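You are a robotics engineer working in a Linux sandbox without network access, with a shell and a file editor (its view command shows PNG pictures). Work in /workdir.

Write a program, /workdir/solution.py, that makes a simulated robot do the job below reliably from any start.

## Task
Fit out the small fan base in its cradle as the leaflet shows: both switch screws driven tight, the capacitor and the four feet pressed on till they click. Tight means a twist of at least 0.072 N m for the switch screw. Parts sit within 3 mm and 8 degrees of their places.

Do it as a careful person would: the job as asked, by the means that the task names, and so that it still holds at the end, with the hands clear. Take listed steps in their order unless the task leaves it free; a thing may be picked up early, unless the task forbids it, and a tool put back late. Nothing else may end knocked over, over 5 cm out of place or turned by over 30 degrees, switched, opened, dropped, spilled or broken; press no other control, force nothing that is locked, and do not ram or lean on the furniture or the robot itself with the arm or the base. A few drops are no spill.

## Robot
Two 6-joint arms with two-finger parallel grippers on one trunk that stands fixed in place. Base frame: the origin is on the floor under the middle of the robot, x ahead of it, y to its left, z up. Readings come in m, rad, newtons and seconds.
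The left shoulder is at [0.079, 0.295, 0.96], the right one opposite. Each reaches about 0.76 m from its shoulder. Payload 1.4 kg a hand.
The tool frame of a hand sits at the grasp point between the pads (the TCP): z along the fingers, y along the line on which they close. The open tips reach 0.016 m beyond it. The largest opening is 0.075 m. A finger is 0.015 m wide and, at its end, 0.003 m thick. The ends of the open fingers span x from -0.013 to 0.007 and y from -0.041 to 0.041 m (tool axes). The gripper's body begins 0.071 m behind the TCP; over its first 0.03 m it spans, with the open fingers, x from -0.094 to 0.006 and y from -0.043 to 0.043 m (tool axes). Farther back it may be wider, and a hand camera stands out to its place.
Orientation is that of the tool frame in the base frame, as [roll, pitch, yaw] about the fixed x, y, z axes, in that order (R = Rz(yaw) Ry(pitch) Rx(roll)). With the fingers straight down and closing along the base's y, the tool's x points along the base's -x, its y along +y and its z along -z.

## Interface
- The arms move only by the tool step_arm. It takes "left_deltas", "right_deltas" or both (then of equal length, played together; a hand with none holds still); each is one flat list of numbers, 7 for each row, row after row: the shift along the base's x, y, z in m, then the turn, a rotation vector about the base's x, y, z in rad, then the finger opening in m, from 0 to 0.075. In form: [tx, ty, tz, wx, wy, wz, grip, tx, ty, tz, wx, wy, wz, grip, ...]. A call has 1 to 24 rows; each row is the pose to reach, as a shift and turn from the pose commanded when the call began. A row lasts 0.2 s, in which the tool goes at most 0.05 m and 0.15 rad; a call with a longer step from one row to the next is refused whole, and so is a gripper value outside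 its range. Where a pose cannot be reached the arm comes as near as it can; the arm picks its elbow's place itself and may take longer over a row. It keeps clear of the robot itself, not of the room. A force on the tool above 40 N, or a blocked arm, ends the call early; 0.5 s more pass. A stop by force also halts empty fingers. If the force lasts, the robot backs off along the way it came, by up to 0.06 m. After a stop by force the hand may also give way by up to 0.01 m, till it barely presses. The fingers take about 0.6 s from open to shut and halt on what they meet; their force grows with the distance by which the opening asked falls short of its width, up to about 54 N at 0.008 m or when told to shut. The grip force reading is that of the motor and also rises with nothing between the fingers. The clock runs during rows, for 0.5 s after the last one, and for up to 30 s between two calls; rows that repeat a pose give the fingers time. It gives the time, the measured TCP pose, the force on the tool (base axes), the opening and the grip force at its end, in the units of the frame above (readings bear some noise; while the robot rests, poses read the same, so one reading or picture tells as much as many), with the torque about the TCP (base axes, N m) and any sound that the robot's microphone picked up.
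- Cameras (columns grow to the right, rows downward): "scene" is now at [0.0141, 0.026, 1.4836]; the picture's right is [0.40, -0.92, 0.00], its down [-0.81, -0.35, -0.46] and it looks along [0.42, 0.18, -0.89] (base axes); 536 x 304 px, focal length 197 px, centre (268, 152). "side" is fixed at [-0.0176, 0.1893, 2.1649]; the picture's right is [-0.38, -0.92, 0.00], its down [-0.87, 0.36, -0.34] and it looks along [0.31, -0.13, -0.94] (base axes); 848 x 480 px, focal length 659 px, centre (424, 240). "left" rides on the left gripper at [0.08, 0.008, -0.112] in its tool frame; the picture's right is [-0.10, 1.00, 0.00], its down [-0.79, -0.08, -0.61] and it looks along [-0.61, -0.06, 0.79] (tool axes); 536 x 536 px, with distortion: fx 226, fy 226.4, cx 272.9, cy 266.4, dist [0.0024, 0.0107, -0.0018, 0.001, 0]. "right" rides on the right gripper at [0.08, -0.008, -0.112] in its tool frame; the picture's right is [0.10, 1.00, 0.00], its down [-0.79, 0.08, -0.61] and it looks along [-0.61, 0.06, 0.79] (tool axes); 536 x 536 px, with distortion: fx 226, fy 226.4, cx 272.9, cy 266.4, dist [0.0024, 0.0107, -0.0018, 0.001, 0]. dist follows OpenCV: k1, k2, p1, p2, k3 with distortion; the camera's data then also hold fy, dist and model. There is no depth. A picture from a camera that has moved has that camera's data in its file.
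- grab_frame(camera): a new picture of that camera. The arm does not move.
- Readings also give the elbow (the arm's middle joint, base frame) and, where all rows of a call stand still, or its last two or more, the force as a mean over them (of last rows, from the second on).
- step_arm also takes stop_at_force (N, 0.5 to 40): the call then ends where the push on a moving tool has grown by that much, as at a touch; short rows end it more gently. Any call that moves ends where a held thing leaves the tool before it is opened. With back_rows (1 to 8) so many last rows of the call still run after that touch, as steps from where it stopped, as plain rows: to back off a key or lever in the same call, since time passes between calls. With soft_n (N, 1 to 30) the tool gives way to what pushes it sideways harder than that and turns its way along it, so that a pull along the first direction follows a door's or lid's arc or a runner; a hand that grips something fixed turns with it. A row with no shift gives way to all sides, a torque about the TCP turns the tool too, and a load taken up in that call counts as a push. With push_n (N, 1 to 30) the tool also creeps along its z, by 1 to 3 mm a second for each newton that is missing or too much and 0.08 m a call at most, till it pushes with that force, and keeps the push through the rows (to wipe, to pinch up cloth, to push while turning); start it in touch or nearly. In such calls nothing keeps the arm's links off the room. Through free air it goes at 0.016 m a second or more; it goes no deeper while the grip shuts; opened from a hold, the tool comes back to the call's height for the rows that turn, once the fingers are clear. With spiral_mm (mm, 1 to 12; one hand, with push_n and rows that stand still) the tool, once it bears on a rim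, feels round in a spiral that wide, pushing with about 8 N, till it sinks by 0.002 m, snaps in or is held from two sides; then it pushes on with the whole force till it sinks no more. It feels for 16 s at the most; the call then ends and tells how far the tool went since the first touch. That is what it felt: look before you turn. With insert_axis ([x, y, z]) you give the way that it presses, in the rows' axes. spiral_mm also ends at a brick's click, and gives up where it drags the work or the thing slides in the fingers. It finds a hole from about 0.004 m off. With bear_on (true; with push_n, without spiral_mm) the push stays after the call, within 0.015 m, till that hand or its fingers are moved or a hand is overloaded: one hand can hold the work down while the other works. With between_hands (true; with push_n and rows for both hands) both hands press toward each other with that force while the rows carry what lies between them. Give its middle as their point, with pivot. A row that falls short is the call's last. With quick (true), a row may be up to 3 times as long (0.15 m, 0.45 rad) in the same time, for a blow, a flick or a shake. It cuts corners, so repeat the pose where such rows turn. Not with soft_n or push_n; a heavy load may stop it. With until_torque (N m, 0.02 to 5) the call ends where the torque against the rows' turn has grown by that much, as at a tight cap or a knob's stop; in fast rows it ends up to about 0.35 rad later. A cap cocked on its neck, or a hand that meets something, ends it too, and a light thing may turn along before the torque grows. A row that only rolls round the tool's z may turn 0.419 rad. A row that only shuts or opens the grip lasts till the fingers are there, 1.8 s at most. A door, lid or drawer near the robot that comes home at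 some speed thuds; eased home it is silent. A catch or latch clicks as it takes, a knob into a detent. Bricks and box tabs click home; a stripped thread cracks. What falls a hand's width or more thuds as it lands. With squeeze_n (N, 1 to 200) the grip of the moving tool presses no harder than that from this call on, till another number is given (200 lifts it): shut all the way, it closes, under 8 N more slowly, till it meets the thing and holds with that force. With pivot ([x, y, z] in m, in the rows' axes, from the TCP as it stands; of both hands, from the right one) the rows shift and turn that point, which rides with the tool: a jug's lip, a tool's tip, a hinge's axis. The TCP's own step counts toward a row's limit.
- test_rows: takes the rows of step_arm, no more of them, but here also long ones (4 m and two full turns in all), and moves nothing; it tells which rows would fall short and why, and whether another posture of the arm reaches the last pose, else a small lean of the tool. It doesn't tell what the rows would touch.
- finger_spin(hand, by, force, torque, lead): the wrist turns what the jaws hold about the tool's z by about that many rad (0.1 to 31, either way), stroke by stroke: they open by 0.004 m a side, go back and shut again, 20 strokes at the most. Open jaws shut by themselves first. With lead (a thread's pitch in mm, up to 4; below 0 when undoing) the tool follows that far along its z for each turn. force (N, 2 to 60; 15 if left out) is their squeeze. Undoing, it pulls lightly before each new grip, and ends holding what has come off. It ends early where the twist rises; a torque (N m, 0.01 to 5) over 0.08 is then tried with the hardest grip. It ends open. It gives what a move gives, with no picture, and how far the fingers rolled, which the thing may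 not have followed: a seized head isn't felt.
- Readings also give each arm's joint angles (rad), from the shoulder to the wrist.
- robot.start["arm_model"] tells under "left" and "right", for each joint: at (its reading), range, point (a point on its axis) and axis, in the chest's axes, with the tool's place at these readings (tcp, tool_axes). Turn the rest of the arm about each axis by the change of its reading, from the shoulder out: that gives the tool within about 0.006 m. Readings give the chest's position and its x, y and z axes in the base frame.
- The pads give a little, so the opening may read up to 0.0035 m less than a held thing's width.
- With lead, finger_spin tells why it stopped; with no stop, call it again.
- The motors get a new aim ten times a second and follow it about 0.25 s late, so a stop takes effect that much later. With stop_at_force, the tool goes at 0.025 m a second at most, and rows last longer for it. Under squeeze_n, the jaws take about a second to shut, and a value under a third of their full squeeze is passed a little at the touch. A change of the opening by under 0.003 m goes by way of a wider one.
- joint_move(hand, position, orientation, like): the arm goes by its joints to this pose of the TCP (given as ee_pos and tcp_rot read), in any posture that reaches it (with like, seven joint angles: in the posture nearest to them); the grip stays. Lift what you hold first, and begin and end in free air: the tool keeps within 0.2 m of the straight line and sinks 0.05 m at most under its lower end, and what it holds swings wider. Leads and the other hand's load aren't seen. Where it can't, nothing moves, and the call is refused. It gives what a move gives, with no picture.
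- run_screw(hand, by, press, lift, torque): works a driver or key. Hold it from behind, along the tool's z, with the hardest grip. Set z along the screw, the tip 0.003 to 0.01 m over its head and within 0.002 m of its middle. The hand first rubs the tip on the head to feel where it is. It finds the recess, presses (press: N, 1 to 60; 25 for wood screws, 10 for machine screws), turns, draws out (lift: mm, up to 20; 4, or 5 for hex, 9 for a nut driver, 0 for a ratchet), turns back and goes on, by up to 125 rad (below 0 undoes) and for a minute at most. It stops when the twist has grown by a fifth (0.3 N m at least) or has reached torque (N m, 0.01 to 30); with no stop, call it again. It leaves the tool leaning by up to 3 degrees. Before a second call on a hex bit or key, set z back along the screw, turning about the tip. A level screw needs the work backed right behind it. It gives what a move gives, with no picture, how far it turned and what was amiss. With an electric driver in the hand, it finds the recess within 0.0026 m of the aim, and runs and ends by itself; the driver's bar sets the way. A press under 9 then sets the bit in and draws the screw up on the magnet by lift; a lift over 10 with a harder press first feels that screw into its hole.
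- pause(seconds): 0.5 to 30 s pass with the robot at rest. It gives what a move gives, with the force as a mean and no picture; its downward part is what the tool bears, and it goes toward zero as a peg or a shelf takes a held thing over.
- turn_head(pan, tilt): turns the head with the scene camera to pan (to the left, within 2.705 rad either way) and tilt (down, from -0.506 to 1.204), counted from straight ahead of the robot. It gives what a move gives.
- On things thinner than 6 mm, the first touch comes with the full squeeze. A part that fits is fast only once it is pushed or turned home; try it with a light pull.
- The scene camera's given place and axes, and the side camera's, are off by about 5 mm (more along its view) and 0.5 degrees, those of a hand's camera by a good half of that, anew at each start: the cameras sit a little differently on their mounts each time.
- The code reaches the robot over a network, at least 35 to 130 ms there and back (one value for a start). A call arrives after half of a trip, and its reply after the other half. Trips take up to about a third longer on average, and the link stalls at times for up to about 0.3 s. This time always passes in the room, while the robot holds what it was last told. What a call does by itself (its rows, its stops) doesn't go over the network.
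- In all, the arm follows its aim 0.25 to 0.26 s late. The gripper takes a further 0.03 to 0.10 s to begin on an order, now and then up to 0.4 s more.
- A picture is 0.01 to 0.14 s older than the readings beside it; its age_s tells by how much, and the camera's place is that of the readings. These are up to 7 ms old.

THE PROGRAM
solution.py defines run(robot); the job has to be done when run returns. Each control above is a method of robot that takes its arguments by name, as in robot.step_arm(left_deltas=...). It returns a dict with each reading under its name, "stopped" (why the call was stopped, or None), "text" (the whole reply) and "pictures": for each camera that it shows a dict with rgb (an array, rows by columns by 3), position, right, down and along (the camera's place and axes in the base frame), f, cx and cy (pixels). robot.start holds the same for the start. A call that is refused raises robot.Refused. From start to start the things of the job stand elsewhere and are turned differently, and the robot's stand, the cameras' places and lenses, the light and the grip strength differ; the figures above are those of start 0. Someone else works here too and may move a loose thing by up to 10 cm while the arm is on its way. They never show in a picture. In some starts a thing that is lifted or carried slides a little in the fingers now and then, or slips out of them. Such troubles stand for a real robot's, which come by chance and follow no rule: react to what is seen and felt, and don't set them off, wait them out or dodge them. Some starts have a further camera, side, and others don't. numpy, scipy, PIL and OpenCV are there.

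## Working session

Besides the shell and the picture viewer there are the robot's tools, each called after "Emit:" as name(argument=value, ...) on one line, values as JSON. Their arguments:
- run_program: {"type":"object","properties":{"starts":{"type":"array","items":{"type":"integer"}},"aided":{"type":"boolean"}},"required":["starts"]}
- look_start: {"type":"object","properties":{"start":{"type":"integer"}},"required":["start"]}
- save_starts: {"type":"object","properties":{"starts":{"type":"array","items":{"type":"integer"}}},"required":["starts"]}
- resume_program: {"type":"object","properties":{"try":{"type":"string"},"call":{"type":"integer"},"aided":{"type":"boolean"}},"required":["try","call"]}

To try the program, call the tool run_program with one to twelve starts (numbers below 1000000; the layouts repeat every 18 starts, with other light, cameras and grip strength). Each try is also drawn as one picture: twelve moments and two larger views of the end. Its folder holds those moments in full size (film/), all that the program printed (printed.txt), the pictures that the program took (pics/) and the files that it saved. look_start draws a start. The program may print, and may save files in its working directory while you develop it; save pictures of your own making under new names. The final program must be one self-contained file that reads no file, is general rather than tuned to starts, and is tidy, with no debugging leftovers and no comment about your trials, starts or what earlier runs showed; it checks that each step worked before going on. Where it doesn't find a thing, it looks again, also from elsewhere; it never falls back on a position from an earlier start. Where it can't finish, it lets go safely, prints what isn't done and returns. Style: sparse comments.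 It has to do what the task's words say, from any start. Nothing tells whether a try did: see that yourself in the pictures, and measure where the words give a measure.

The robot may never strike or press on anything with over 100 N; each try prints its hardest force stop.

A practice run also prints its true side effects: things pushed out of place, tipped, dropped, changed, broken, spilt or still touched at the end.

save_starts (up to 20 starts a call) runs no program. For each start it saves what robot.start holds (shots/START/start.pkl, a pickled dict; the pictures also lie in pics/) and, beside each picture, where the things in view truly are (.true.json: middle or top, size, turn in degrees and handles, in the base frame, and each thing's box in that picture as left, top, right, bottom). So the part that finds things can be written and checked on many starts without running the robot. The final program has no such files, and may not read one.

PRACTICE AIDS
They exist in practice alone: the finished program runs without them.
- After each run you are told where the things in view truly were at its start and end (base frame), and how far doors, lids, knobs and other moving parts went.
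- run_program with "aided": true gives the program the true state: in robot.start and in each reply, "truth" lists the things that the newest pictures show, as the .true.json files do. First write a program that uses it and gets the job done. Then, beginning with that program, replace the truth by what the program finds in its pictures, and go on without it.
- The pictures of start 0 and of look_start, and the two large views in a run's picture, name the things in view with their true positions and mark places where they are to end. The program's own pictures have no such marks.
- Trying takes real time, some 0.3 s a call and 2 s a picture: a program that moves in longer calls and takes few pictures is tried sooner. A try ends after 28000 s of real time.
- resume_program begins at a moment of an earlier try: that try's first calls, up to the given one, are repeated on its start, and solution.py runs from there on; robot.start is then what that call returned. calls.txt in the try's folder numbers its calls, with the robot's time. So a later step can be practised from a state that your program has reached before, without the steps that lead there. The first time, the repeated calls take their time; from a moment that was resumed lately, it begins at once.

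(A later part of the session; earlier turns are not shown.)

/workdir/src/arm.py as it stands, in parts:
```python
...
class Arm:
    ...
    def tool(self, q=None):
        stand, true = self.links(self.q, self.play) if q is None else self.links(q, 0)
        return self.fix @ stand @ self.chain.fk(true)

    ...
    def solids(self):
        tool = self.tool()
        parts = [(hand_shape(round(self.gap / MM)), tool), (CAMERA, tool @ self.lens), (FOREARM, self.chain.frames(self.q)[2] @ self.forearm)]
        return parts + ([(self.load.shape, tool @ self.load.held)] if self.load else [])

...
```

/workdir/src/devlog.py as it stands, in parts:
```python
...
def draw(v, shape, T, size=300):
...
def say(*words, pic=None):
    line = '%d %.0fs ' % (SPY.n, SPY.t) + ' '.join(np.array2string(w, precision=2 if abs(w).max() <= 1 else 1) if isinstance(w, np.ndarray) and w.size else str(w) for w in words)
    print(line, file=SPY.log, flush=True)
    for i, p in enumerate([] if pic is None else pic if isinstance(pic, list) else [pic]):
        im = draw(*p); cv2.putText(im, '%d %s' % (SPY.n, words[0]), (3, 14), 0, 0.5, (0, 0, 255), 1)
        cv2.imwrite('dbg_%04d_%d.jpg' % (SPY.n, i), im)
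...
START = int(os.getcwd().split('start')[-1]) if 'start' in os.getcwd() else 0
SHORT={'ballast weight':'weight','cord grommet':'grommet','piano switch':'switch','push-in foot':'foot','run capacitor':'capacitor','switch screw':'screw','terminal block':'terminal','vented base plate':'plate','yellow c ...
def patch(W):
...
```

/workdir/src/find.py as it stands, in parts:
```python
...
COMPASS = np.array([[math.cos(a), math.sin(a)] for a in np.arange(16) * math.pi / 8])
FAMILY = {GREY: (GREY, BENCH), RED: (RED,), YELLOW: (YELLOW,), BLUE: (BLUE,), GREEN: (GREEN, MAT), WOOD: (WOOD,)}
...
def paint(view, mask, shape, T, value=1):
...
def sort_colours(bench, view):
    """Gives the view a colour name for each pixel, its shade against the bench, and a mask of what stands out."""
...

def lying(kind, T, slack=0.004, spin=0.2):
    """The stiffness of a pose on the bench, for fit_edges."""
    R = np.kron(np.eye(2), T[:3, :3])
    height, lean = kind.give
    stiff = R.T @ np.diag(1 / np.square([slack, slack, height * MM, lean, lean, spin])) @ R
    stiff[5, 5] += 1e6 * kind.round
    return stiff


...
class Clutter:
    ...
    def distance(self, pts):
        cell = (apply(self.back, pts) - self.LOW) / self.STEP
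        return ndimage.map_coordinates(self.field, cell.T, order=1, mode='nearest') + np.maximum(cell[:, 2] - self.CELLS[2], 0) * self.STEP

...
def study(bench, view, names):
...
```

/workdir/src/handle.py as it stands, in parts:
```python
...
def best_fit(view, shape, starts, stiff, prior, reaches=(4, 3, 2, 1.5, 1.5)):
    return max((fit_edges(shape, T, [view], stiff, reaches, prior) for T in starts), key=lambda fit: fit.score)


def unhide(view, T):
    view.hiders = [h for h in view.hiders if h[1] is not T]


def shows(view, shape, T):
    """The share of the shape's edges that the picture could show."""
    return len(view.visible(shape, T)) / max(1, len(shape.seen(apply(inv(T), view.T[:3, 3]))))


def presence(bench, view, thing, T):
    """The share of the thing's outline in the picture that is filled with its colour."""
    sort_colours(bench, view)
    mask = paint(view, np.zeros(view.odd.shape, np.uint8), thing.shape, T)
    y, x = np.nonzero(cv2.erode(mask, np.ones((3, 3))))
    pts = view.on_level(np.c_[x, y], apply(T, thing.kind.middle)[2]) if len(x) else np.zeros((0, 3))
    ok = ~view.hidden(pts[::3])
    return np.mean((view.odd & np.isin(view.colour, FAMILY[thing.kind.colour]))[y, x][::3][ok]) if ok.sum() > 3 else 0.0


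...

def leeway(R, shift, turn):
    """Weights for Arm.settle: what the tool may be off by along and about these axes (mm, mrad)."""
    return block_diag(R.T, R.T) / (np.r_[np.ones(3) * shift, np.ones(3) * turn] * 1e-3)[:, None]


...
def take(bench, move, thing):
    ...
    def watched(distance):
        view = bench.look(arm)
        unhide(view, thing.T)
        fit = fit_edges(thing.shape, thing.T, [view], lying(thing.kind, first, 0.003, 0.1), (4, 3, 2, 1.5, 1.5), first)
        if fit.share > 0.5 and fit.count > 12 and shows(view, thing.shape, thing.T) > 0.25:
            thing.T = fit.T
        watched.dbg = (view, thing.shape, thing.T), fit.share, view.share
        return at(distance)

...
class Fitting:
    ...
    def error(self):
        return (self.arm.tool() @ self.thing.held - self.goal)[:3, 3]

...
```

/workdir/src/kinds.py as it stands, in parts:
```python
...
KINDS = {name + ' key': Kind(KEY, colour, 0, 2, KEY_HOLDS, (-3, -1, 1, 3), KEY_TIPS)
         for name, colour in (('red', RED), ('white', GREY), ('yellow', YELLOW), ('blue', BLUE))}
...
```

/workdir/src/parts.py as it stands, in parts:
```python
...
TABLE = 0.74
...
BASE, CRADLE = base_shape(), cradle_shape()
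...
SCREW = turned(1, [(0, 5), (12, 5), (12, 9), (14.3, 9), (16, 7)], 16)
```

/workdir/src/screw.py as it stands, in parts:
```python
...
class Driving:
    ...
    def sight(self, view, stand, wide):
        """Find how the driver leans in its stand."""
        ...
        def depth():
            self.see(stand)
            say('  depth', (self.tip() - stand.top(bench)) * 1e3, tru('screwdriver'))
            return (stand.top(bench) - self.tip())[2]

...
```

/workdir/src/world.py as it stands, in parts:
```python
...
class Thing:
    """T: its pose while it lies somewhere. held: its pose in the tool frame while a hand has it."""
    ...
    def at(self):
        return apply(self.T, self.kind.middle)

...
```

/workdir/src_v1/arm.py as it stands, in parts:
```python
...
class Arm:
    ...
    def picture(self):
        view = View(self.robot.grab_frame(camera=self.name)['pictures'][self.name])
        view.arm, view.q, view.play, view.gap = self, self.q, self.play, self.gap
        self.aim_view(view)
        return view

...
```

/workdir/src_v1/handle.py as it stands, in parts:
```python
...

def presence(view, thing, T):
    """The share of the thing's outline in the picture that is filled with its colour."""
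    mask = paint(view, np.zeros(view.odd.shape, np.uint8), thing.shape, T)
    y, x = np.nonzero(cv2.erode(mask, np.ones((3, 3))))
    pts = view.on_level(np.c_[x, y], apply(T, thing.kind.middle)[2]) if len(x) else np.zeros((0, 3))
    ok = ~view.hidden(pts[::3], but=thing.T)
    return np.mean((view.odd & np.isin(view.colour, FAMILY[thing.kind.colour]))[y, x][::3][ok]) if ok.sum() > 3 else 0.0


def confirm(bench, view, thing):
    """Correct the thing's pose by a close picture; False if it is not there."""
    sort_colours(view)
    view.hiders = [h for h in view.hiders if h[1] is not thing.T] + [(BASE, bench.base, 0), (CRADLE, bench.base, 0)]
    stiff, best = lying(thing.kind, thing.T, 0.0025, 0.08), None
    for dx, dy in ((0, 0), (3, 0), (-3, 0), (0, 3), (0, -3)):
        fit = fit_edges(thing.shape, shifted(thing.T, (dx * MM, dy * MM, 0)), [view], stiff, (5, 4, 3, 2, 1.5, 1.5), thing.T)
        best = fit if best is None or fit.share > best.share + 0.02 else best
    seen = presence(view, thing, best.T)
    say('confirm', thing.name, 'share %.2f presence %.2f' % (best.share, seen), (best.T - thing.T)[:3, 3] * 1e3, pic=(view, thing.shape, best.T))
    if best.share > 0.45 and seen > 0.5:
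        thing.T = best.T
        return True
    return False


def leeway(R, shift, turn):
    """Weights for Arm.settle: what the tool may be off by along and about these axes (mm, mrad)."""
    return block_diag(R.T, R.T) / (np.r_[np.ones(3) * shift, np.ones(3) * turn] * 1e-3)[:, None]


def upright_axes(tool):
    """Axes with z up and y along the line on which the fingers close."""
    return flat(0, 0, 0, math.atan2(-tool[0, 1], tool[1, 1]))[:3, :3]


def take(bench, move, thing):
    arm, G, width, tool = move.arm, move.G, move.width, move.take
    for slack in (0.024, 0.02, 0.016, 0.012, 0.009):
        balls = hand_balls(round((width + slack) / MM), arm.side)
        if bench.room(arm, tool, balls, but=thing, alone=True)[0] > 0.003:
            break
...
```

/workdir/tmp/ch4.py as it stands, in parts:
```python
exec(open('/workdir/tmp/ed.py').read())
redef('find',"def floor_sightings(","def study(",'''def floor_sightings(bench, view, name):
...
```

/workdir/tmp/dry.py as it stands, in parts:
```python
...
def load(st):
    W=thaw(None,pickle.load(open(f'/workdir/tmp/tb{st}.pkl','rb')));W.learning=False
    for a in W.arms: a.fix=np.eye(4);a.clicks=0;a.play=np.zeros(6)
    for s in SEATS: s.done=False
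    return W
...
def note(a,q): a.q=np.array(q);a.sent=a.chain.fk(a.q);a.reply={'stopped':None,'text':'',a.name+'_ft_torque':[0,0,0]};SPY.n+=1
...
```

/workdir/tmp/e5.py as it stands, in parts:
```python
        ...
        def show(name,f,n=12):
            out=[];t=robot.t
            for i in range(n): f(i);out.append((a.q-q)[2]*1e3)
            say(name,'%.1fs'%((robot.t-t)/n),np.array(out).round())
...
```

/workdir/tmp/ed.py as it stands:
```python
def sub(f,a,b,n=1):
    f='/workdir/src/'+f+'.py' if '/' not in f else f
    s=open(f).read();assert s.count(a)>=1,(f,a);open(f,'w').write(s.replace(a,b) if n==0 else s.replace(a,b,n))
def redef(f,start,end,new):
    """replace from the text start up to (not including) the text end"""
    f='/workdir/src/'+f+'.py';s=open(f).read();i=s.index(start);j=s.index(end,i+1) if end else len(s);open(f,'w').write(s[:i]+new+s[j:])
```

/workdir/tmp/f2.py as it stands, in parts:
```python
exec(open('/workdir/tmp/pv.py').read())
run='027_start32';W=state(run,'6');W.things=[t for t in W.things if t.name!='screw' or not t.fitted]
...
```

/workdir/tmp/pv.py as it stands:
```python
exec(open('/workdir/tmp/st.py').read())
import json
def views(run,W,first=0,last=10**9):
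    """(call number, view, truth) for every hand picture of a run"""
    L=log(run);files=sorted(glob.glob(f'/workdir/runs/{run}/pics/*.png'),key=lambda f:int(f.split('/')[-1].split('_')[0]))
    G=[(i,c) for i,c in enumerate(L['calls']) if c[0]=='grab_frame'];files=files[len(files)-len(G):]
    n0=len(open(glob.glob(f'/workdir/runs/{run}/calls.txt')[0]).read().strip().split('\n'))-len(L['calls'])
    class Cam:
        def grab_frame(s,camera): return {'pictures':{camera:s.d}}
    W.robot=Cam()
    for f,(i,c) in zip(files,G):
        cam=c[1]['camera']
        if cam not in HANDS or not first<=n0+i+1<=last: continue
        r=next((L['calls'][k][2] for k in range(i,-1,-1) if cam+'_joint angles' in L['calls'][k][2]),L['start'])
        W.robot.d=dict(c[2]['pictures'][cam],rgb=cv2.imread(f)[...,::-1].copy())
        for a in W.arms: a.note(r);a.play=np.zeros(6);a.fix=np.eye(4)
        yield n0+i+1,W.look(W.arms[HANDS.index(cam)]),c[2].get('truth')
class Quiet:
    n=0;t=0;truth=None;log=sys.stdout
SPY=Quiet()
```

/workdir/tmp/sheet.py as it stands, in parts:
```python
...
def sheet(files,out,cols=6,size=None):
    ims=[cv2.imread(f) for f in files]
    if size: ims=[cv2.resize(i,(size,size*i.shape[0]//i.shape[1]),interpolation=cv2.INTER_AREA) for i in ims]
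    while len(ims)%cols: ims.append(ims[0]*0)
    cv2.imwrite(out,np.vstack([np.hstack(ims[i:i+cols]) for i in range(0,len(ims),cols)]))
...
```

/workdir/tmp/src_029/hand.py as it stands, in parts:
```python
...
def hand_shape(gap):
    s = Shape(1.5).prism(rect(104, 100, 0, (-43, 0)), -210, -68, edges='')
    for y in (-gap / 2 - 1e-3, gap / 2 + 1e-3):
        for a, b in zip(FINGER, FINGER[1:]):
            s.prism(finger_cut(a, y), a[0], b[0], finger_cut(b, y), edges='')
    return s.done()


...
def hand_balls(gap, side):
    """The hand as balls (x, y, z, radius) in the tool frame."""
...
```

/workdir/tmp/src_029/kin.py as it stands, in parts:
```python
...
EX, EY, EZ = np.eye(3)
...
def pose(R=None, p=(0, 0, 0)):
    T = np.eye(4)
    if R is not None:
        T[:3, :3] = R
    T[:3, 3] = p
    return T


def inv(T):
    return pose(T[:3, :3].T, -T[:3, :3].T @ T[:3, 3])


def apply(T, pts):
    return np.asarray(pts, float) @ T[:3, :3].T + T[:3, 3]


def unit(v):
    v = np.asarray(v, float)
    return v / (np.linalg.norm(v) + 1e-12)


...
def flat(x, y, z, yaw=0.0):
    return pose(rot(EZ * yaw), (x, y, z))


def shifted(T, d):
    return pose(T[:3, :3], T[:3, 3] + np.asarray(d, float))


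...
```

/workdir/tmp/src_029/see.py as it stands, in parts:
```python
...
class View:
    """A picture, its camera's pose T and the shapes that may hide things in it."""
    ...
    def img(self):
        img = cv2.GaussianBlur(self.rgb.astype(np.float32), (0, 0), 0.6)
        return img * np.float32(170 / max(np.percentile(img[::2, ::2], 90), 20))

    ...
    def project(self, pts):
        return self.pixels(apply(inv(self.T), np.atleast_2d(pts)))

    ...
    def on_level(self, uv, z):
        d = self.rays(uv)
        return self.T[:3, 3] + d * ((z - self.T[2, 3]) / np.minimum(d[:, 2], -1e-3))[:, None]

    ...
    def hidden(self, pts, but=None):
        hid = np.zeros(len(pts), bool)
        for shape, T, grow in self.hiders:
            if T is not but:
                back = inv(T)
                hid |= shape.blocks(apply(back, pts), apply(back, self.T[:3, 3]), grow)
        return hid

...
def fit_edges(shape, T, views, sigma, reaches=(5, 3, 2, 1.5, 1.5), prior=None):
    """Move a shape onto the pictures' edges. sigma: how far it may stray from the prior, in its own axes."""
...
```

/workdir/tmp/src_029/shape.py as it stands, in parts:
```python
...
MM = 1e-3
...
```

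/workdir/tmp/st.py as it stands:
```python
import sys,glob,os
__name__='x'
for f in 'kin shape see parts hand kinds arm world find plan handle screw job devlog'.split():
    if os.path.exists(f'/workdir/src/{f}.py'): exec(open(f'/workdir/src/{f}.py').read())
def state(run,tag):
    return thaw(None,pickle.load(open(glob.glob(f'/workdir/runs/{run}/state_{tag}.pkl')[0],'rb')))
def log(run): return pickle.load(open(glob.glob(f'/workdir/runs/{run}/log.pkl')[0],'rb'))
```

View /workdir/tmp/sheet.png

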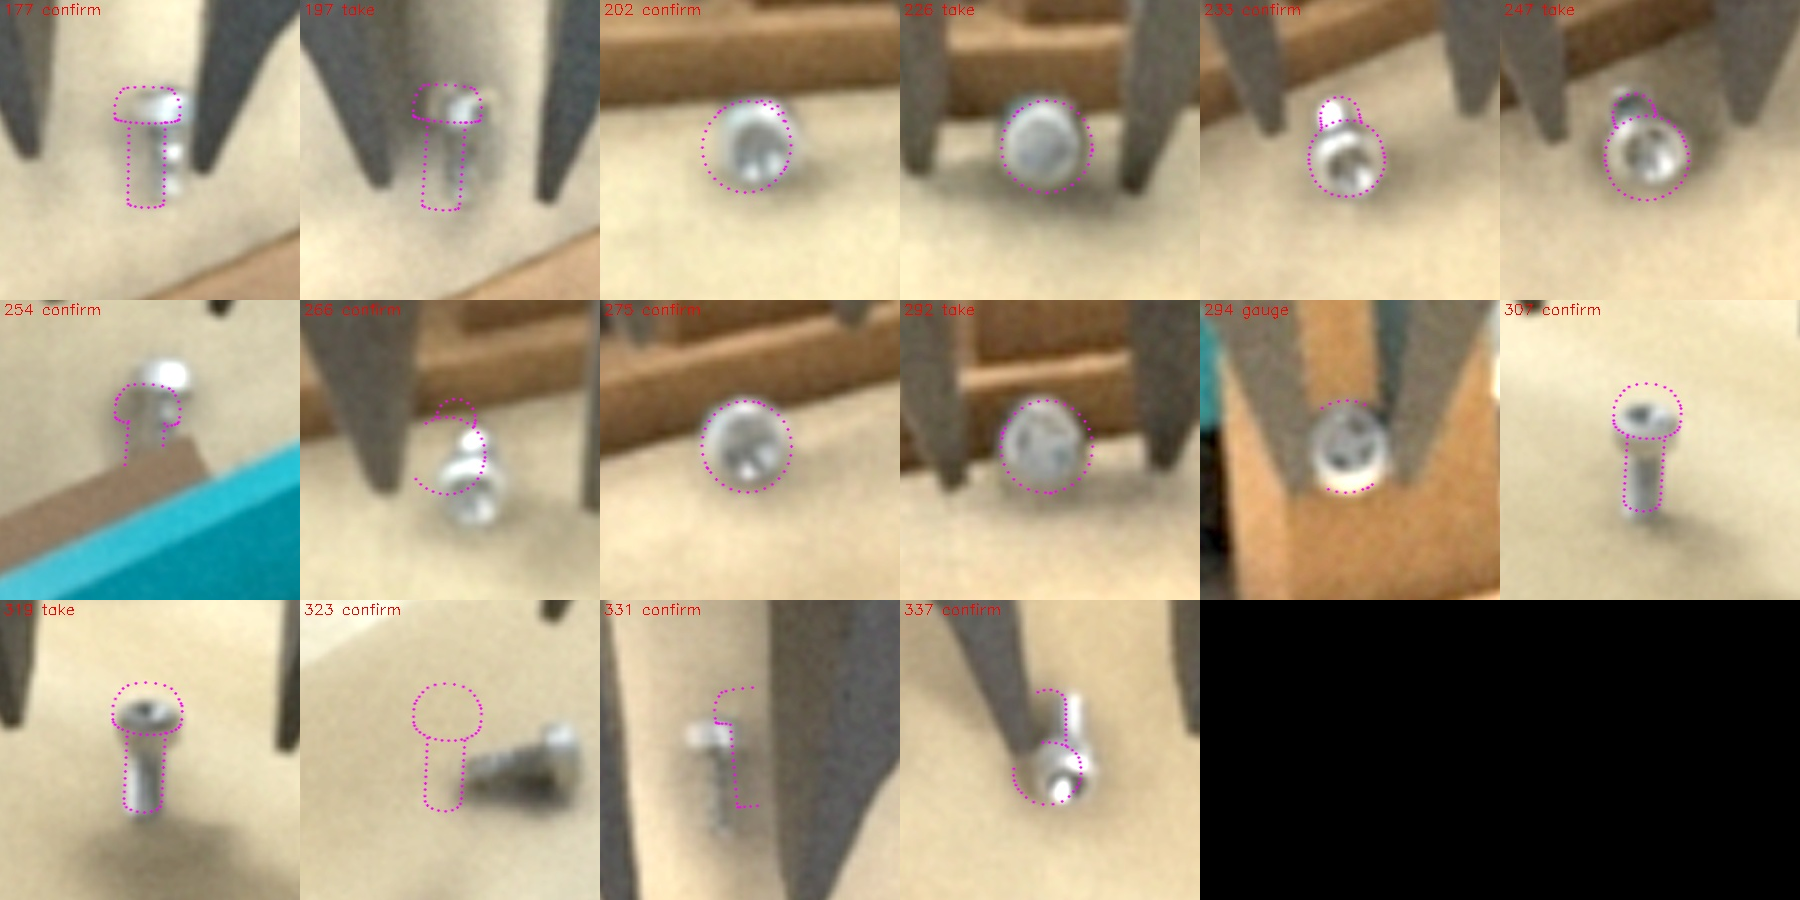

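```bash
cd /workdir && cat > tmp/a3.py <<'E'
exec(open('/workdir/tmp/st.py').read())
W=state('030_start77','5');L=log('030_start77')
for n,h in ((186,1),(190,1),(196,1),(215,1),(223,1),(238,0),(244,0),(246,0),(374,0),(376,0)):
    o=L['calls'][n-1][2]
    if 'left_joint angles' not in o: o=L['calls'][n-2][2]
    a=W.arms[h];a.note(o);a.fix=np.eye(4);a.play=np.zeros(6);T=a.tool();B=hand_balls(18,a.side);P=apply(T,B[:,:3])
    out=[]
    for shape,S in W.solids():
        d=shape.depth(apply(inv(S),P))-B[:,3];k=d.argmin()
        if d[k]<0.008 and shape is not SCREW: out.append(({id(BASE):'base',id(CRADLE):'cradle'}.get(id(shape),'x'),round(d[k]*1e3,1),B[k]*1e3,apply(inv(W.base),P[k])*1e3))
    print(n,a.name,'table',round((P[:,2]-B[:,3]).min()*1e3-740,1),'tilt %.0f'%np.degrees(np.arccos(-T[2,2])),o[a.name+'_wrist_force'],o[a.name+'_ft_torque'],out,'clutter %.1f'%(1e3*(W.clutter.distance(P)-B[:,3]).min()))
E
python tmp/a3.py
```

```text
186 right table 7.2 tilt 32 [-3.1, -6.1, 3.9] [0.22, 0.2, 0.16] [('cradle', np.float64(5.0), array([  5.8, -11.5,  16. ,   0. ]), array([-97.2, -21.8,  13. ])), ('x', np.float64(2.7), array([-92.2, -22. , -60. ,   0. ]), array([-200.4,   46.5,   26.1]))] clutter 196.4
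190 right table 7.9 tilt 32 [-2.4, -3.9, 1.5] [0.22, 0.2, 0.02] [('cradle', np.float64(5.7), array([  5.8, -11.5,  16. ,   0. ]), array([-98.7, -24.8,  13.5])), ('x', np.float64(4.3), array([-92.2, -22. , -60. ,   0. ]), array([-200.9,   45. ,   27. ]))] clutter 194.4
196 right table 8.1 tilt 32 [2.2, 3.0, 1.9] [0.18, 0.28, 0.07] [('cradle', np.float64(5.8), array([  5.8, -11.5,  16. ,   0. ]), array([-98.8, -24.8,  13.6])), ('x', np.float64(4.4), array([-92.2, -22. , -60. ,   0. ]), array([-201. ,   44.9,   27.2]))] clutter 194.7
215 right table 9.7 tilt 43 [-3.2, -3.0, 0.4] [0.03, -0.03, 0.02] [] clutter 197.7
223 right table 1.5 tilt 43 [-2.4, -0.7, 0.3] [0.07, -0.02, 0.0] [] clutter 193.8
238 left table 6.0 tilt 26 [-7.8, 4.5, 3.7] [-0.06, -0.37, 0.06] [('base', np.float64(4.7), array([-57.6,  13. , -38. ,   0. ]), array([-79.7, -38.4,  82.2])), ('cradle', np.float64(6.2), array([-40.1,   9. , -22. ,   0. ]), array([-89.2, -37.4,  60.2]))] clutter 193.1
244 left table 6.0 tilt 26 [-4.4, 2.4, 2.2] [-0.05, -0.3, 0.05] [('base', np.float64(4.5), array([-57.6,  13. , -38. ,   0. ]), array([-79.5, -38.4,  82.6])), ('cradle', np.float64(6.5), array([-40.1,   9. , -22. ,   0. ]), array([-88.9, -37.2,  60.5]))] clutter 192.2
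246 left table 6.1 tilt 26 [-1.4, 0.1, 3.6] [-0.05, -0.59, 0.09] [('base', np.float64(4.6), array([-57.6,  13. , -38. ,   0. ]), array([-79.6, -38.3,  82.5])), ('cradle', np.float64(6.5), array([-40.1,   9. , -22. ,   0. ]), array([-89. , -36.9,  60.5]))] clutter 194.0
374 left table 4.7 tilt 27 [0.3, -0.5, 2.0] [0.28, -0.29, -0.04] [('base', np.float64(0.5), array([-84., -33., -80.,  10.]), array([-85.5,  -7.1,  55. ])), ('cradle', np.float64(6.0), array([-84., -33., -80.,  10.]), array([-85.5,  -7.1,  55. ])), ('x', np.float64(7.6), array([-91.,  22., -53.,   0.]), array([-118.5,   37.2,   27.6]))] clutter 178.5
376 left table 7.6 tilt 27 [-0.3, 0.4, -0.4] [0.02, 0.02, -0.01] [('base', np.float64(-0.6), array([-84., -33., -80.,  10.]), array([-84.4,  -8.2,  58.1]))] clutter 177.1
```

```bash
cd /workdir && cat src/see.py; sed -n 1,107p src/shape.py | grep -n "def \|class "; grep -n "def \|class " src/kin.py
```

```text
# ---------------------------------------------------------------- pictures

class View:
    """A picture, its camera's pose T and the shapes that may hide things in it."""

    def __init__(self, pic):
        self.rgb = pic['rgb']
        self.f = np.array([pic['f'], pic.get('fy', pic['f'])], float)
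        self.c = np.array([pic['cx'], pic['cy']], float)
        self.dist = np.array(pic.get('dist', np.zeros(5)), float)
        U, _, V = np.linalg.svd(np.array([pic['right'], pic['down'], pic['along']], float).T)
        self.told = pose(U @ V, pic['position'])
        self.T = self.told.copy()
        self.hiders = []

    def img(self):
        img = cv2.GaussianBlur(self.rgb.astype(np.float32), (0, 0), 0.6)
        return img * np.float32(170 / max(np.percentile(img[::2, ::2], 90), 20))

    def pixels(self, X):
        x, y = (X[:, :2] / np.maximum(X[:, 2:], 1e-3)).clip(-3, 3).T
        k1, k2, p1, p2, k3 = self.dist
        r = x * x + y * y
        g = 1 + r * (k1 + r * (k2 + r * k3))
        return np.c_[x * g + 2 * p1 * x * y + p2 * (r + 2 * x * x), y * g + p1 * (r + 2 * y * y) + 2 * p2 * x * y] * self.f + self.c

    def project(self, pts):
        return self.pixels(apply(inv(self.T), np.atleast_2d(pts)))

    def rays(self, uv):
        K = np.array([[self.f[0], 0, self.c[0]], [0, self.f[1], self.c[1]], [0, 0, 1]])
        n = cv2.undistortPoints(np.asarray(uv, float).reshape(-1, 1, 2), K, self.dist)[:, 0]
        return np.c_[n, np.ones(len(n))] @ self.T[:3, :3].T

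    def on_level(self, uv, z):
        d = self.rays(uv)
        return self.T[:3, 3] + d * ((z - self.T[2, 3]) / np.minimum(d[:, 2], -1e-3))[:, None]

    def inside(self, uv, rim=3):
        h, w = self.rgb.shape[:2]
        return (uv[:, 0] > rim) & (uv[:, 0] < w - 1 - rim) & (uv[:, 1] > rim) & (uv[:, 1] < h - 1 - rim)

    def hidden(self, pts, but=None):
        hid = np.zeros(len(pts), bool)
        for shape, T, grow in self.hiders:
            if T is not but:
                back = inv(T)
                hid |= shape.blocks(apply(back, pts), apply(back, self.T[:3, 3]), grow)
        return hid

    def colours(self, uv):
        uv = np.asarray(uv, np.float32)
        rows = uv.reshape(len(uv), -1, 2)
        out = cv2.remap(self.img, rows[..., 0], rows[..., 1], cv2.INTER_LINEAR, borderMode=cv2.BORDER_REPLICATE)
        return out.reshape(uv.shape[:-1] + (3,))

    def visible(self, shape, T):
        idx = shape.seen(apply(inv(T), self.T[:3, 3]))
        pts = apply(T, shape.P[idx])
        X = apply(inv(self.T), pts)
        ok = self.inside(self.pixels(X)) & (X[:, 2] > 0.01)
        ok[ok] = ~self.hidden(pts[ok])
        return idx[ok]

    def contour(self, shape, T, idx):
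        M = inv(self.T) @ T
        X = apply(M, shape.P[idx])
        uv = self.pixels(X)
        t = self.pixels(X + shape.tan[idx] @ M[:3, :3].T * 1e-4) - uv
        t /= np.linalg.norm(t, axis=1)[:, None] + 1e-12
        facing = np.sum(X * (shape.n1[idx] @ M[:3, :3].T), 1) < 0
        return X, uv, t[:, ::-1] * (-1, 1) * np.where(facing, 1, -1)[:, None]

    def edges(self, uv, n, reach, tone=None):
        """For each point the offset along its normal to the likeliest edge, and that edge's contrast."""
        s = np.arange(-math.ceil(reach * 2) - 2, math.ceil(reach * 2) + 3) * 0.5
        line = uv[:, None] + n[:, None] * s[:, None]
        t = (n[:, ::-1] * (1, -1))[:, None]
        c = (self.colours(line) + self.colours(line + t * 0.8) + self.colours(line - t * 0.8)) / 3
        fall = c[:, :-2] - c[:, 2:]
        g = np.linalg.norm(fall, axis=2)
        mid, s = g[:, 1:-1], s[2:-2]
        score = np.sqrt(mid) * ((mid >= g[:, :-2]) & (mid > g[:, 2:])) * np.exp(-0.7 * (s / reach) ** 2)
        if tone is not None:
            score *= fall[:, 1:-1] @ tone > 0
        k, i = score.argmax(1), np.arange(len(uv))
        a, b, c = g[i, k], g[i, k + 1], g[i, k + 2]
        return s[k] + 0.25 * (a - c) / np.minimum(a - 2 * b + c, -1e-6), b * (score[i, k] > 0)


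class Fit:
    def __init__(self, T, info, share, count, score=0.0):
        self.T, self.info, self.share, self.count, self.score = T, info, share, count, score


def fit_edges(shape, T, views, sigma, reaches=(5, 3, 2, 1.5, 1.5), prior=None):
    """Move a shape onto the pictures' edges. sigma: how far it may stray from the prior, in its own axes."""
    prior = T if prior is None else prior
    shapes = shape if isinstance(shape, list) else [shape] * len(views)
    stiff = np.diag(1 / np.square(sigma)) if np.ndim(sigma) == 1 else sigma
    info, share, count, seen = np.zeros((6, 6)), 0.0, 0, None
    for turn, reach in enumerate(reaches):
        if turn % 2 == 0:
            seen = [v.visible(s, T) for v, s in zip(views, shapes)]
        J, r, g = [], [], []
        for v, shape, idx in zip(views, shapes, seen):
            if len(idx):
                X, uv, n = v.contour(shape, T, idx)
                off, contrast = v.edges(uv, n, reach, shape.tone)
                m = n * v.f / X[:, 2:]
                m = np.c_[m, -np.sum(m * X[:, :2], 1) / X[:, 2]] @ v.T[:3, :3].T @ T[:3, :3]
                J.append(np.c_[m, np.cross(shape.P[idx], m)])
                r.append(off)
                g.append(contrast)
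        if not J:
            return Fit(T, info, 0.0, 0)
        J, r, g = np.vstack(J), np.concatenate(r), np.concatenate(g)
        trust = np.clip((g - 3) / 20, 0, 1)
        x, away = np.zeros(6), untwist(inv(prior) @ T)
        for scale in (0.6 * reach, 0.35 * reach, 0.25 * reach):
            w = trust / (1 + ((r - J @ x) / scale) ** 2) ** 2 / max(0.6, 0.3 * reach) ** 2
            info = J.T @ (J * w[:, None])
            x = np.linalg.solve(info + stiff, J.T @ (w * r) - stiff @ away)
        T = T @ twist(x)
        count = len(r)
        share = float(np.mean((abs(r - J @ x) < 0.8) & (g > 6)))
    away = untwist(inv(prior) @ T)
    return Fit(T, info, share, count, np.sum(trust * np.exp(-((r - J @ x) / 0.7) ** 2) - 0.3) / len(views) - away @ stiff @ away / 4)


def swing_to_match(shape, T, view, span, rolls=(0.0,)):
    """Turn the camera so that the shape's edges lie on the picture's; the search covers span pixels either way."""
    img = cv2.GaussianBlur(view.img, (0, 0), 1.0)
    gx, gy = cv2.Sobel(img, cv2.CV_32F, 1, 0, scale=0.125), cv2.Sobel(img, cv2.CV_32F, 0, 1, scale=0.125)
    maps = []
    for a in np.arange(8) * math.pi / 8:
        along = np.linalg.norm(gx * math.cos(a) + gy * math.sin(a), axis=2)
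        across = np.linalg.norm(gy * math.cos(a) - gx * math.sin(a), axis=2)
        maps.append(cv2.GaussianBlur(np.clip(along - across, 0, 12), (0, 0), 1.2))
    maps = np.pad(np.array(maps), ((0, 0), (1, 1), (1, 1)))
    idx = view.visible(shape, T)
    if len(idx) < 20:
        return view.T
    idx = idx[::max(1, len(idx) // 250)]
    X, uv, n = view.contour(shape, T, idx)
    kind = np.round(np.arctan2(n[:, 1], n[:, 0]) * 8 / math.pi).astype(int) % 8
    aim = unit(X.mean(0))
    a = unit(np.cross(aim, EY))
    steps = np.arange(-span, span + 1, 2.5) / view.f[0]
    best = (-1, None)
    for i, roll in ((i, roll) for i in steps for roll in rolls):
        R = Rotation.from_rotvec(i * a + roll * aim + np.outer(steps, np.cross(aim, a))).as_matrix()
        px = np.round(view.pixels((X @ R.transpose(0, 2, 1)).reshape(-1, 3))).astype(int).reshape(len(R), -1, 2) + 1
        score = maps[kind, px[..., 1].clip(0, maps.shape[1] - 1), px[..., 0].clip(0, maps.shape[2] - 1)].sum(1)
        if score.max() > best[0]:
            best = score.max(), R[score.argmax()]
    return view.T @ pose(best[1].T)
8:def rect(w, d, r=0.0, at=(0, 0)):
17:def disc(d, at=(0, 0), n=16):
22:class Shape:
25:    def __init__(self, step=2.0, tone=None):
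28:    def edge(self, a, b, n1, n2, outline_only):
34:    def prism(self, low, z0, z1, high=None, T=None, edges='tbs', solid=True, inward=False):
56:    def mark(self, poly, z, T=None):
63:    def done(self):
74:    def blocks(self, pts, eye, grow=0.0):
92:    def seen(self, eye):
99:    def depth(self, pts):
18:def rot(v):
22:def rotvec(R):
26:def pose(R=None, p=(0, 0, 0)):
34:def inv(T):
38:def apply(T, pts):
42:def unit(v):
47:def wrap(a, period=2 * math.pi):
51:def yaw_of(T):
55:def flat(x, y, z, yaw=0.0):
59:def shifted(T, d):
63:def between(A, B, s):
67:def twist(x):
71:def untwist(T):
75:def adjoint(T):
80:class Chain:
83:    def __init__(self, start, hand):
101:    def frames(self, q):
109:    def fk(self, q):
112:    def jacobian(self, q):
119:    def ik(self, T):
```

```bash
cd /workdir && cat > tmp/sd.py <<'E'
# collect screw views with truth
exec(open('/workdir/tmp/pv.py').read())
cv2.imwrite=lambda *a:0
out=[]
for d in sorted(glob.glob('/workdir/runs/0[23]*_start*/state_survey.pkl')):
    run=d.split('/')[-2]
    if int(run[:3])<26 or not os.path.exists(f'/workdir/runs/{run}/log.pkl'): continue
    try: W=state(run,'survey')
    except Exception as e: print(run,e);continue
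    L=log(run);n0=pickle.load(open(d,'rb'))['n']
    if not L['start'].get('truth'): continue
    seen={}
    for c in [L['start']]+[c[2] for c in L['calls'][:n0]]:
        for t in c.get('truth') or []:
            if 'centre' in t: seen[t['name'],tuple(np.round(t['centre'],2))]=t
    A,B=[],[]
    for t in seen.values():
        n=SHORT.get(t['name'],t['name'].replace('piano ',''));m=[x for x in W.things if x.name==n and np.linalg.norm((x.at-t['centre'])[:2])<0.035 and n not in('screw','driver','plate')]
        if len(m)==1: A.append(t['centre'][:2]);B.append(m[0].at[:2])
    A,B=np.array(A),np.array(B);ok=np.ones(len(A),bool)
    for _ in range(3):
        a,b=A-A[ok].mean(0),B-B[ok].mean(0);th=math.atan2(np.sum(np.cross(a,b)[ok]),np.sum((a*b)[ok]));M=flat(0,0,0,th);M[:2,3]=B[ok].mean(0)-M[:2,:2]@A[ok].mean(0)
        r=np.linalg.norm(A@M[:2,:2].T+M[:2,3]-B,axis=1);ok=r<max(0.002,np.median(r)*2)
    calls=[int(l.split()[0]) for l in open(f'/workdir/runs/{run}/log.txt') if ' confirm screw' in l or ' take screw' in l]
    W.things=[t for t in W.things if 'block' in t.name];k=0
    for c in sorted(set(calls)):
        if c<=n0: continue
        c-=L['calls'][c-1][0]!='grab_frame'
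        for n,v,truth in views(run,W,c,c):
            S=[t for t in truth or [] if t['name']=='switch screw' and t['centre'][2]<0.755]
            if not S: continue
            t=min(S,key=lambda t:np.linalg.norm(apply(M,t['centre'])-v.tool[:3,3]));p=apply(M,t['centre'])
            if np.linalg.norm(p-v.tool[:3,3])>0.12: continue
            sort_colours(W,v);vars(v).pop('img',None);v.arm=None;v.hiders=[({id(BASE):'BASE',id(CRADLE):'CRADLE'}.get(id(h[0]),'hand' if i==0 else None),h[1],h[2]) for i,h in enumerate(v.hiders)]
            out.append(dict(run=run,n=n,view=vars(v),at=p,yaw=math.radians(t['yaw'])+th,tilt=t['tilt'],res=np.median(r)));k+=1
    print(run,'res %.1f'%(np.median(r)*1e3),k,flush=True)
pickle.dump(out,open('/workdir/tmp/screws.pkl','wb'))
print(len(out),sum(o['view']['share']>0.6 for o in out),sum(o['tilt']>20 for o in out))
E
time python tmp/sd.py 2>&1 | grep -v Deprec | tail -50 | tr '\n' ';'
```

```text
027_start0 res 0.6 0;027_start10 res 0.8 0;027_start17 res 1.0 0;027_start2 res 0.7 0;027_start20 res 0.7 0;027_start24 res 0.9 0;027_start27 res 0.7 5;027_start32 res 0.7 6;027_start5 res 0.8 0;027_start6 res 0.8 20;029_start36 res 1.7 11;029_start37 res 1.4 0;029_start39 res 1.1 0;029_start40 res 1.1 0;029_start41 res 1.0 0;029_start43 res 0.9 0;029_start46 res 0.8 0;029_start49 res 0.8 0;029_start51 res 1.5 0;029_start53 res 1.1 21;029_start56 res 1.0 6;029_start60 res 0.9 7;030_start72 res 0.8 18;030_start73 res 0.6 0;030_start74 res 0.9 2;030_start75 res 0.7 0;030_start76 res 1.1 0;030_start77 res 1.0 23;030_start79 res 0.7 0;030_start81 res 0.8 3;030_start82 res 1.0 4;030_start84 res 0.6 0;030_start86 res 0.7 2;030_start88 res 0.9 9;137 28 74;
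real	0m24.002s
user	0m22.894s
sys	0m0.951s
```

```bash
cd /workdir && cat > tmp/e1.py <<'E'
exec(open('/workdir/tmp/ed.py').read())
redef('handle','def presence(','def leeway(','''def presence(view, thing, T):
    """The share of the thing's outline in the picture that is filled with its colour."""
    mask = paint(view, np.zeros(view.odd.shape, np.uint8), thing.shape, T)
    y, x = np.nonzero(cv2.erode(mask, np.ones((3, 3))))
    y, x = y[::1 + len(y) // 300], x[::1 + len(y) // 300]
    ok = ~view.hidden(view.on_level(np.c_[x, y], apply(T, thing.kind.middle)[2])) if len(x) else np.zeros(0, bool)
    return np.mean((view.odd[y, x] & np.isin(view.colour[y, x], FAMILY[thing.kind.colour]))[ok]) if ok.sum() > 8 else 0.0


def refit(view, thing, prior, spread=()):
    """Fits of a lying thing from starts spread across the line of sight. Without the base in view, the camera's height is in doubt."""
    ray, height = unit(thing.at - view.T[:3, 3]), 0.001 if view.share > 0.6 else 0.002
    side = unit(np.cross(ray, EZ))
    up = np.cross(side, ray)
    back = np.square([0.003, 0.003, height]) * up
    starts = [shifted(thing.T, u * side + v * back / (back @ up)) for u, v in ((0, 0), *spread)]
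    return [fit_edges(thing.shape, T, [view], lying(thing.kind, prior, 0.003, 0.1, height), (4, 3, 2, 1.5, 1.5), prior) for T in starts]


def adopt(view, thing, T):
    """A thing on the bench stays at its height, so the rest is the hand's error."""
    sink = pose(None, EZ * (thing.at - apply(T, thing.kind.middle))[2] * (thing.name != 'plate'))
    thing.T, view.arm.fix = sink @ T, sink @ view.arm.fix


def confirm(bench, view, thing):
    """Correct the thing's pose by a close picture. False: it is not there. None: its place does not show."""
    unhide(view, thing.T)
    if shows(view, thing.shape, thing.T) < (0.25 if thing.name == 'plate' else 0.5):
        return None
    sort_colours(bench, view)
    fits = [(fit, presence(view, thing, fit.T)) for fit in refit(view, thing, thing.T, [*COMPASS[::2] * 0.002, *COMPASS[1::2] * 0.004])]
    fit, filled = max(fits, key=lambda f: f[0].score / max(f[0].count, 20) + f[1])
    say('confirm', thing.name, 'share %.2f presence %.2f base %.2f' % (fit.share, filled, view.share), (fit.T - thing.T)[:3, 3] * 1e3, pic=(view, thing.shape, fit.T))
    if not (fit.share > 0.6 and filled > 0.2 or fit.share > 0.35 and filled > 0.55):
        return False
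    T, at, thing.T = thing.T, thing.at, None
    rivals = study(bench, view, [thing.name]) if fit.share < 0.8 and len(thing.kind.rests) > 1 else []
    thing.T = T
    adopt(view, thing, fit.T)
    return not any(s.rest != thing.rest and math.dist(s.at, at) < 0.02 and s.score > 0.3 and s.share > fit.share + 0.15 for s in rivals)


''')
sub('find','def lying(kind, T, slack=0.004, spin=0.2):','def lying(kind, T, slack=0.004, spin=0.2, sink=0.0):')
sub('find','[slack, slack, height * MM, lean, lean, spin]','[slack, slack, max(height * MM, sink), lean, lean, spin]')
sub('handle','''        fit = fit_edges(thing.shape, thing.T, [view], lying(thing.kind, first, 0.003, 0.1), (4, 3, 2, 1.5, 1.5), first)
        if fit.share > 0.5 and fit.count > 12 and shows(view, thing.shape, thing.T) > 0.25:
            thing.T = fit.T
''','''        fit = refit(view, thing, first)[0]
        if fit.share > 0.5 and fit.count > 12 and shows(view, thing.shape, thing.T) > 0.25:
            adopt(view, thing, fit.T)
''')
E
python tmp/e1.py; cat > tmp/se.py <<'E'
exec(open('/workdir/tmp/st.py').read())
D=pickle.load(open('/workdir/tmp/screws.pkl','rb'));rng=np.random.default_rng(1);ims=[];K=KINDS['screw'];diff=[]
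for o in D:
    v=View.__new__(View);vars(v).update(o['view']);v.hiders=[({'BASE':BASE,'CRADLE':CRADLE,'hand':hand_shape(round(v.gap/MM))}[h[0]],h[1],h[2]) for h in v.hiders if h[0]]
    r=int(o['tilt']>20)
    if o['tilt']>100: continue
    T=flat(*o['at'][:2],TABLE,o['yaw']+math.pi/2*int(sys.argv[1])*r)@K.rests[r]
    if shows(v,SCREW,T)<0.5: continue
    res=[]
    for k in range(4):
        th=Thing('screw',shifted(T,rng.normal(0,1,3)*(1.5,1.5,0.7)*MM),r)
        old=best_fit(v,SCREW,[shifted(th.T,np.r_[d,0]*0.0035) for d in ((0,0),*COMPASS[::2])],lying(K,th.T,0.003,0.1),th.T,(5,4,3,2,1.5,1.5))
        fits=[(f,presence(v,th,f.T)) for f in refit(v,th,th.T,[*COMPASS[::2]*0.002,*COMPASS[1::2]*0.004])]
        new=max(fits,key=lambda f:f[0].score/max(f[0].count,20)+f[1])
        res.append([v.project(apply(f.T,(0,0,0.013)))[0] for f in (old,new[0])])
    res=np.array(res);sp=np.linalg.norm(res-np.median(res,0),axis=2).max(0);diff.append(np.r_[sp,np.linalg.norm(res[-1,0]-res[-1,1])])
    if diff[-1][2]>1.5 or new[0].share<0.5:
        for f,n in ((old,'o'),(new[0],'n')):
            im=draw(v,SCREW,f.T,150);cv2.putText(im,'%s%s.%d %.2f'%(n,o['run'][9:],o['n'],f.share),(2,11),0,0.4,(0,0,255),1);ims.append(im)
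diff=np.array(diff);print(len(diff),(diff>1.5).mean(0),len(ims))
ims=ims[:72]
while len(ims)%12: ims.append(ims[0]*0)
cv2.imwrite('/workdir/tmp/sheet.png',np.vstack([np.hstack(ims[i:i+12]) for i in range(0,len(ims),12)]))
E
time python tmp/se.py 0
```

```text
129 [0.6 0.6 0.5] 154
real	1m34.671s
user	1m34.495s
sys	0m0.332s
```

View /workdir/tmp/sheet.png

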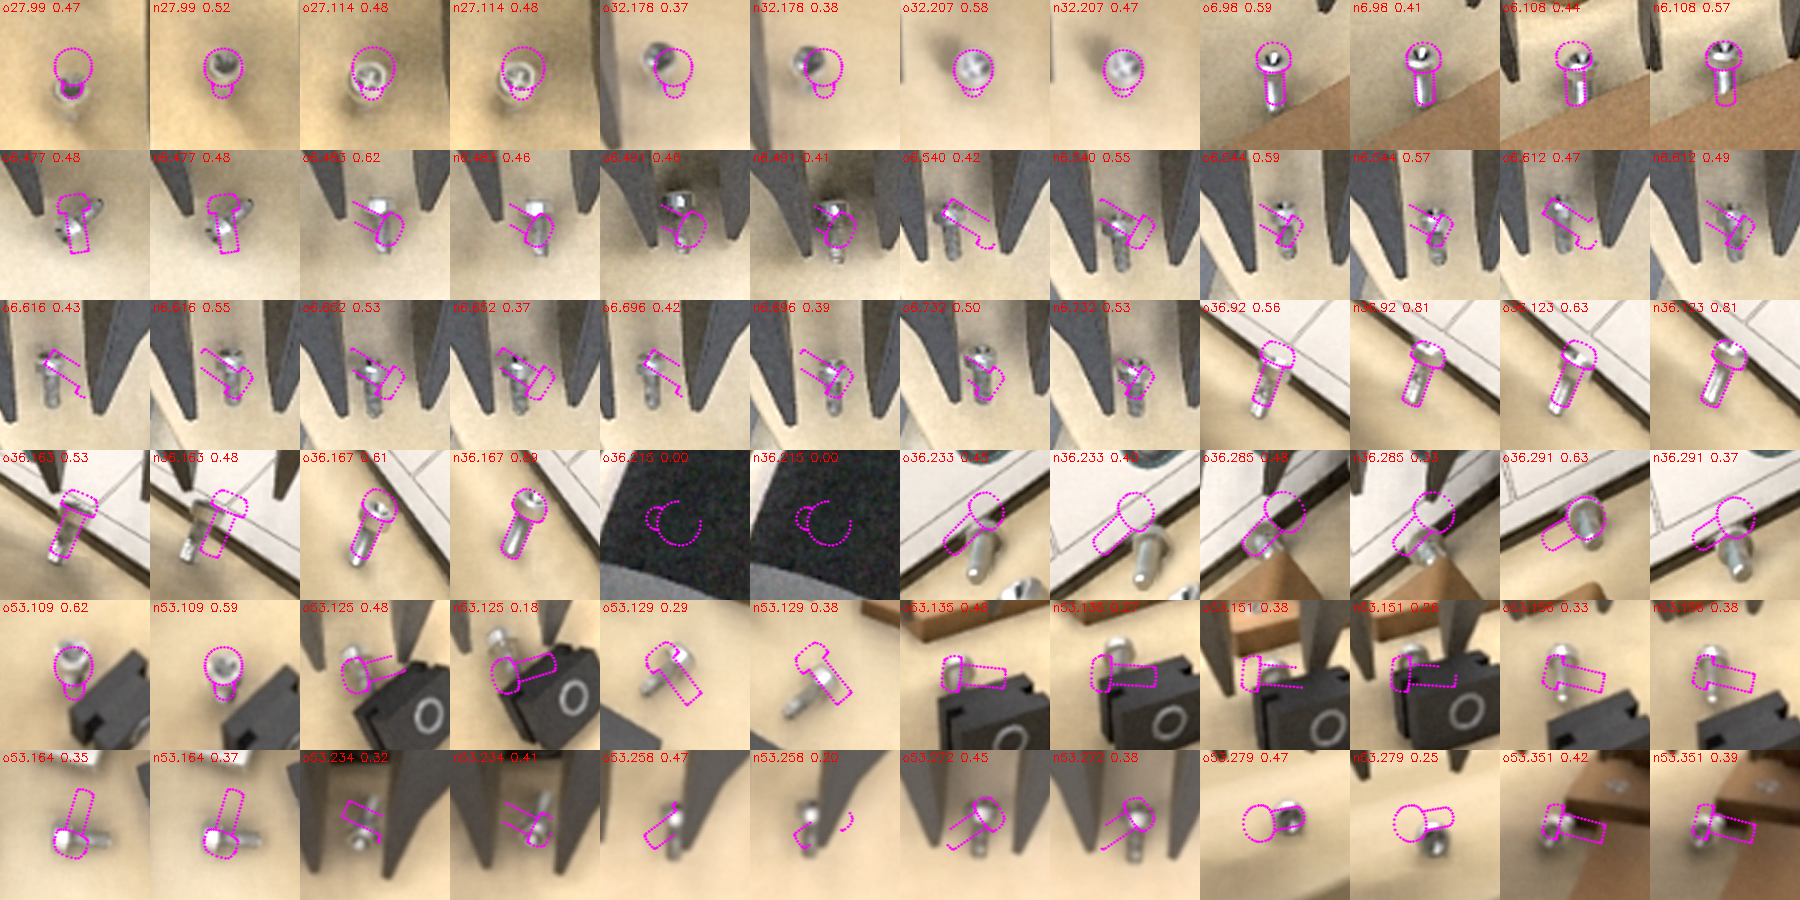

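```bash
cd /workdir && cat > tmp/se2.py <<'E'
exec(open('/workdir/tmp/st.py').read())
D=pickle.load(open('/workdir/tmp/screws.pkl','rb'));ims=[]
last=None
for o in D[::4][:32]:
    v=View.__new__(View);vars(v).update(o['view']);c=np.round(v.project(o['at'])[0]).astype(int);r=24
    if c.min()<r or c.max()>536-r: continue
    im=v.img[c[1]-r:c[1]+r,c[0]-r:c[0]+r];L=np.log(im+6);hue=np.stack([L[...,0]-L[...,1],L[...,2]-L[...,1]],-1)
    ok=~v.odd[c[1]-r:c[1]+r,c[0]-r:c[0]+r]
    if ok.sum()<50: continue
    d=hue-np.median(hue[ok],0);cool=d@(-0.45,0.89)
    g=L[...,1];fine=np.sqrt(cv2.GaussianBlur((g-cv2.GaussianBlur(g,(0,0),1.5))**2,(0,0),0.8))
    P=[im[...,::-1]/im.max()*255,*[np.dstack([x]*3) for x in (cool/0.2*255+40,fine/0.08*255)]]
    ims+=[cv2.resize(np.clip(p,0,255).astype(np.uint8),(140,140),interpolation=cv2.INTER_LINEAR)[::-1,::-1] for p in P]
while len(ims)%12: ims.append(ims[0]*0)
cv2.imwrite('/workdir/tmp/sheet.png',np.vstack([np.hstack(ims[i:i+12]) for i in range(0,len(ims),12)]))
E
python tmp/se2.py
```

```text
(no output)
```

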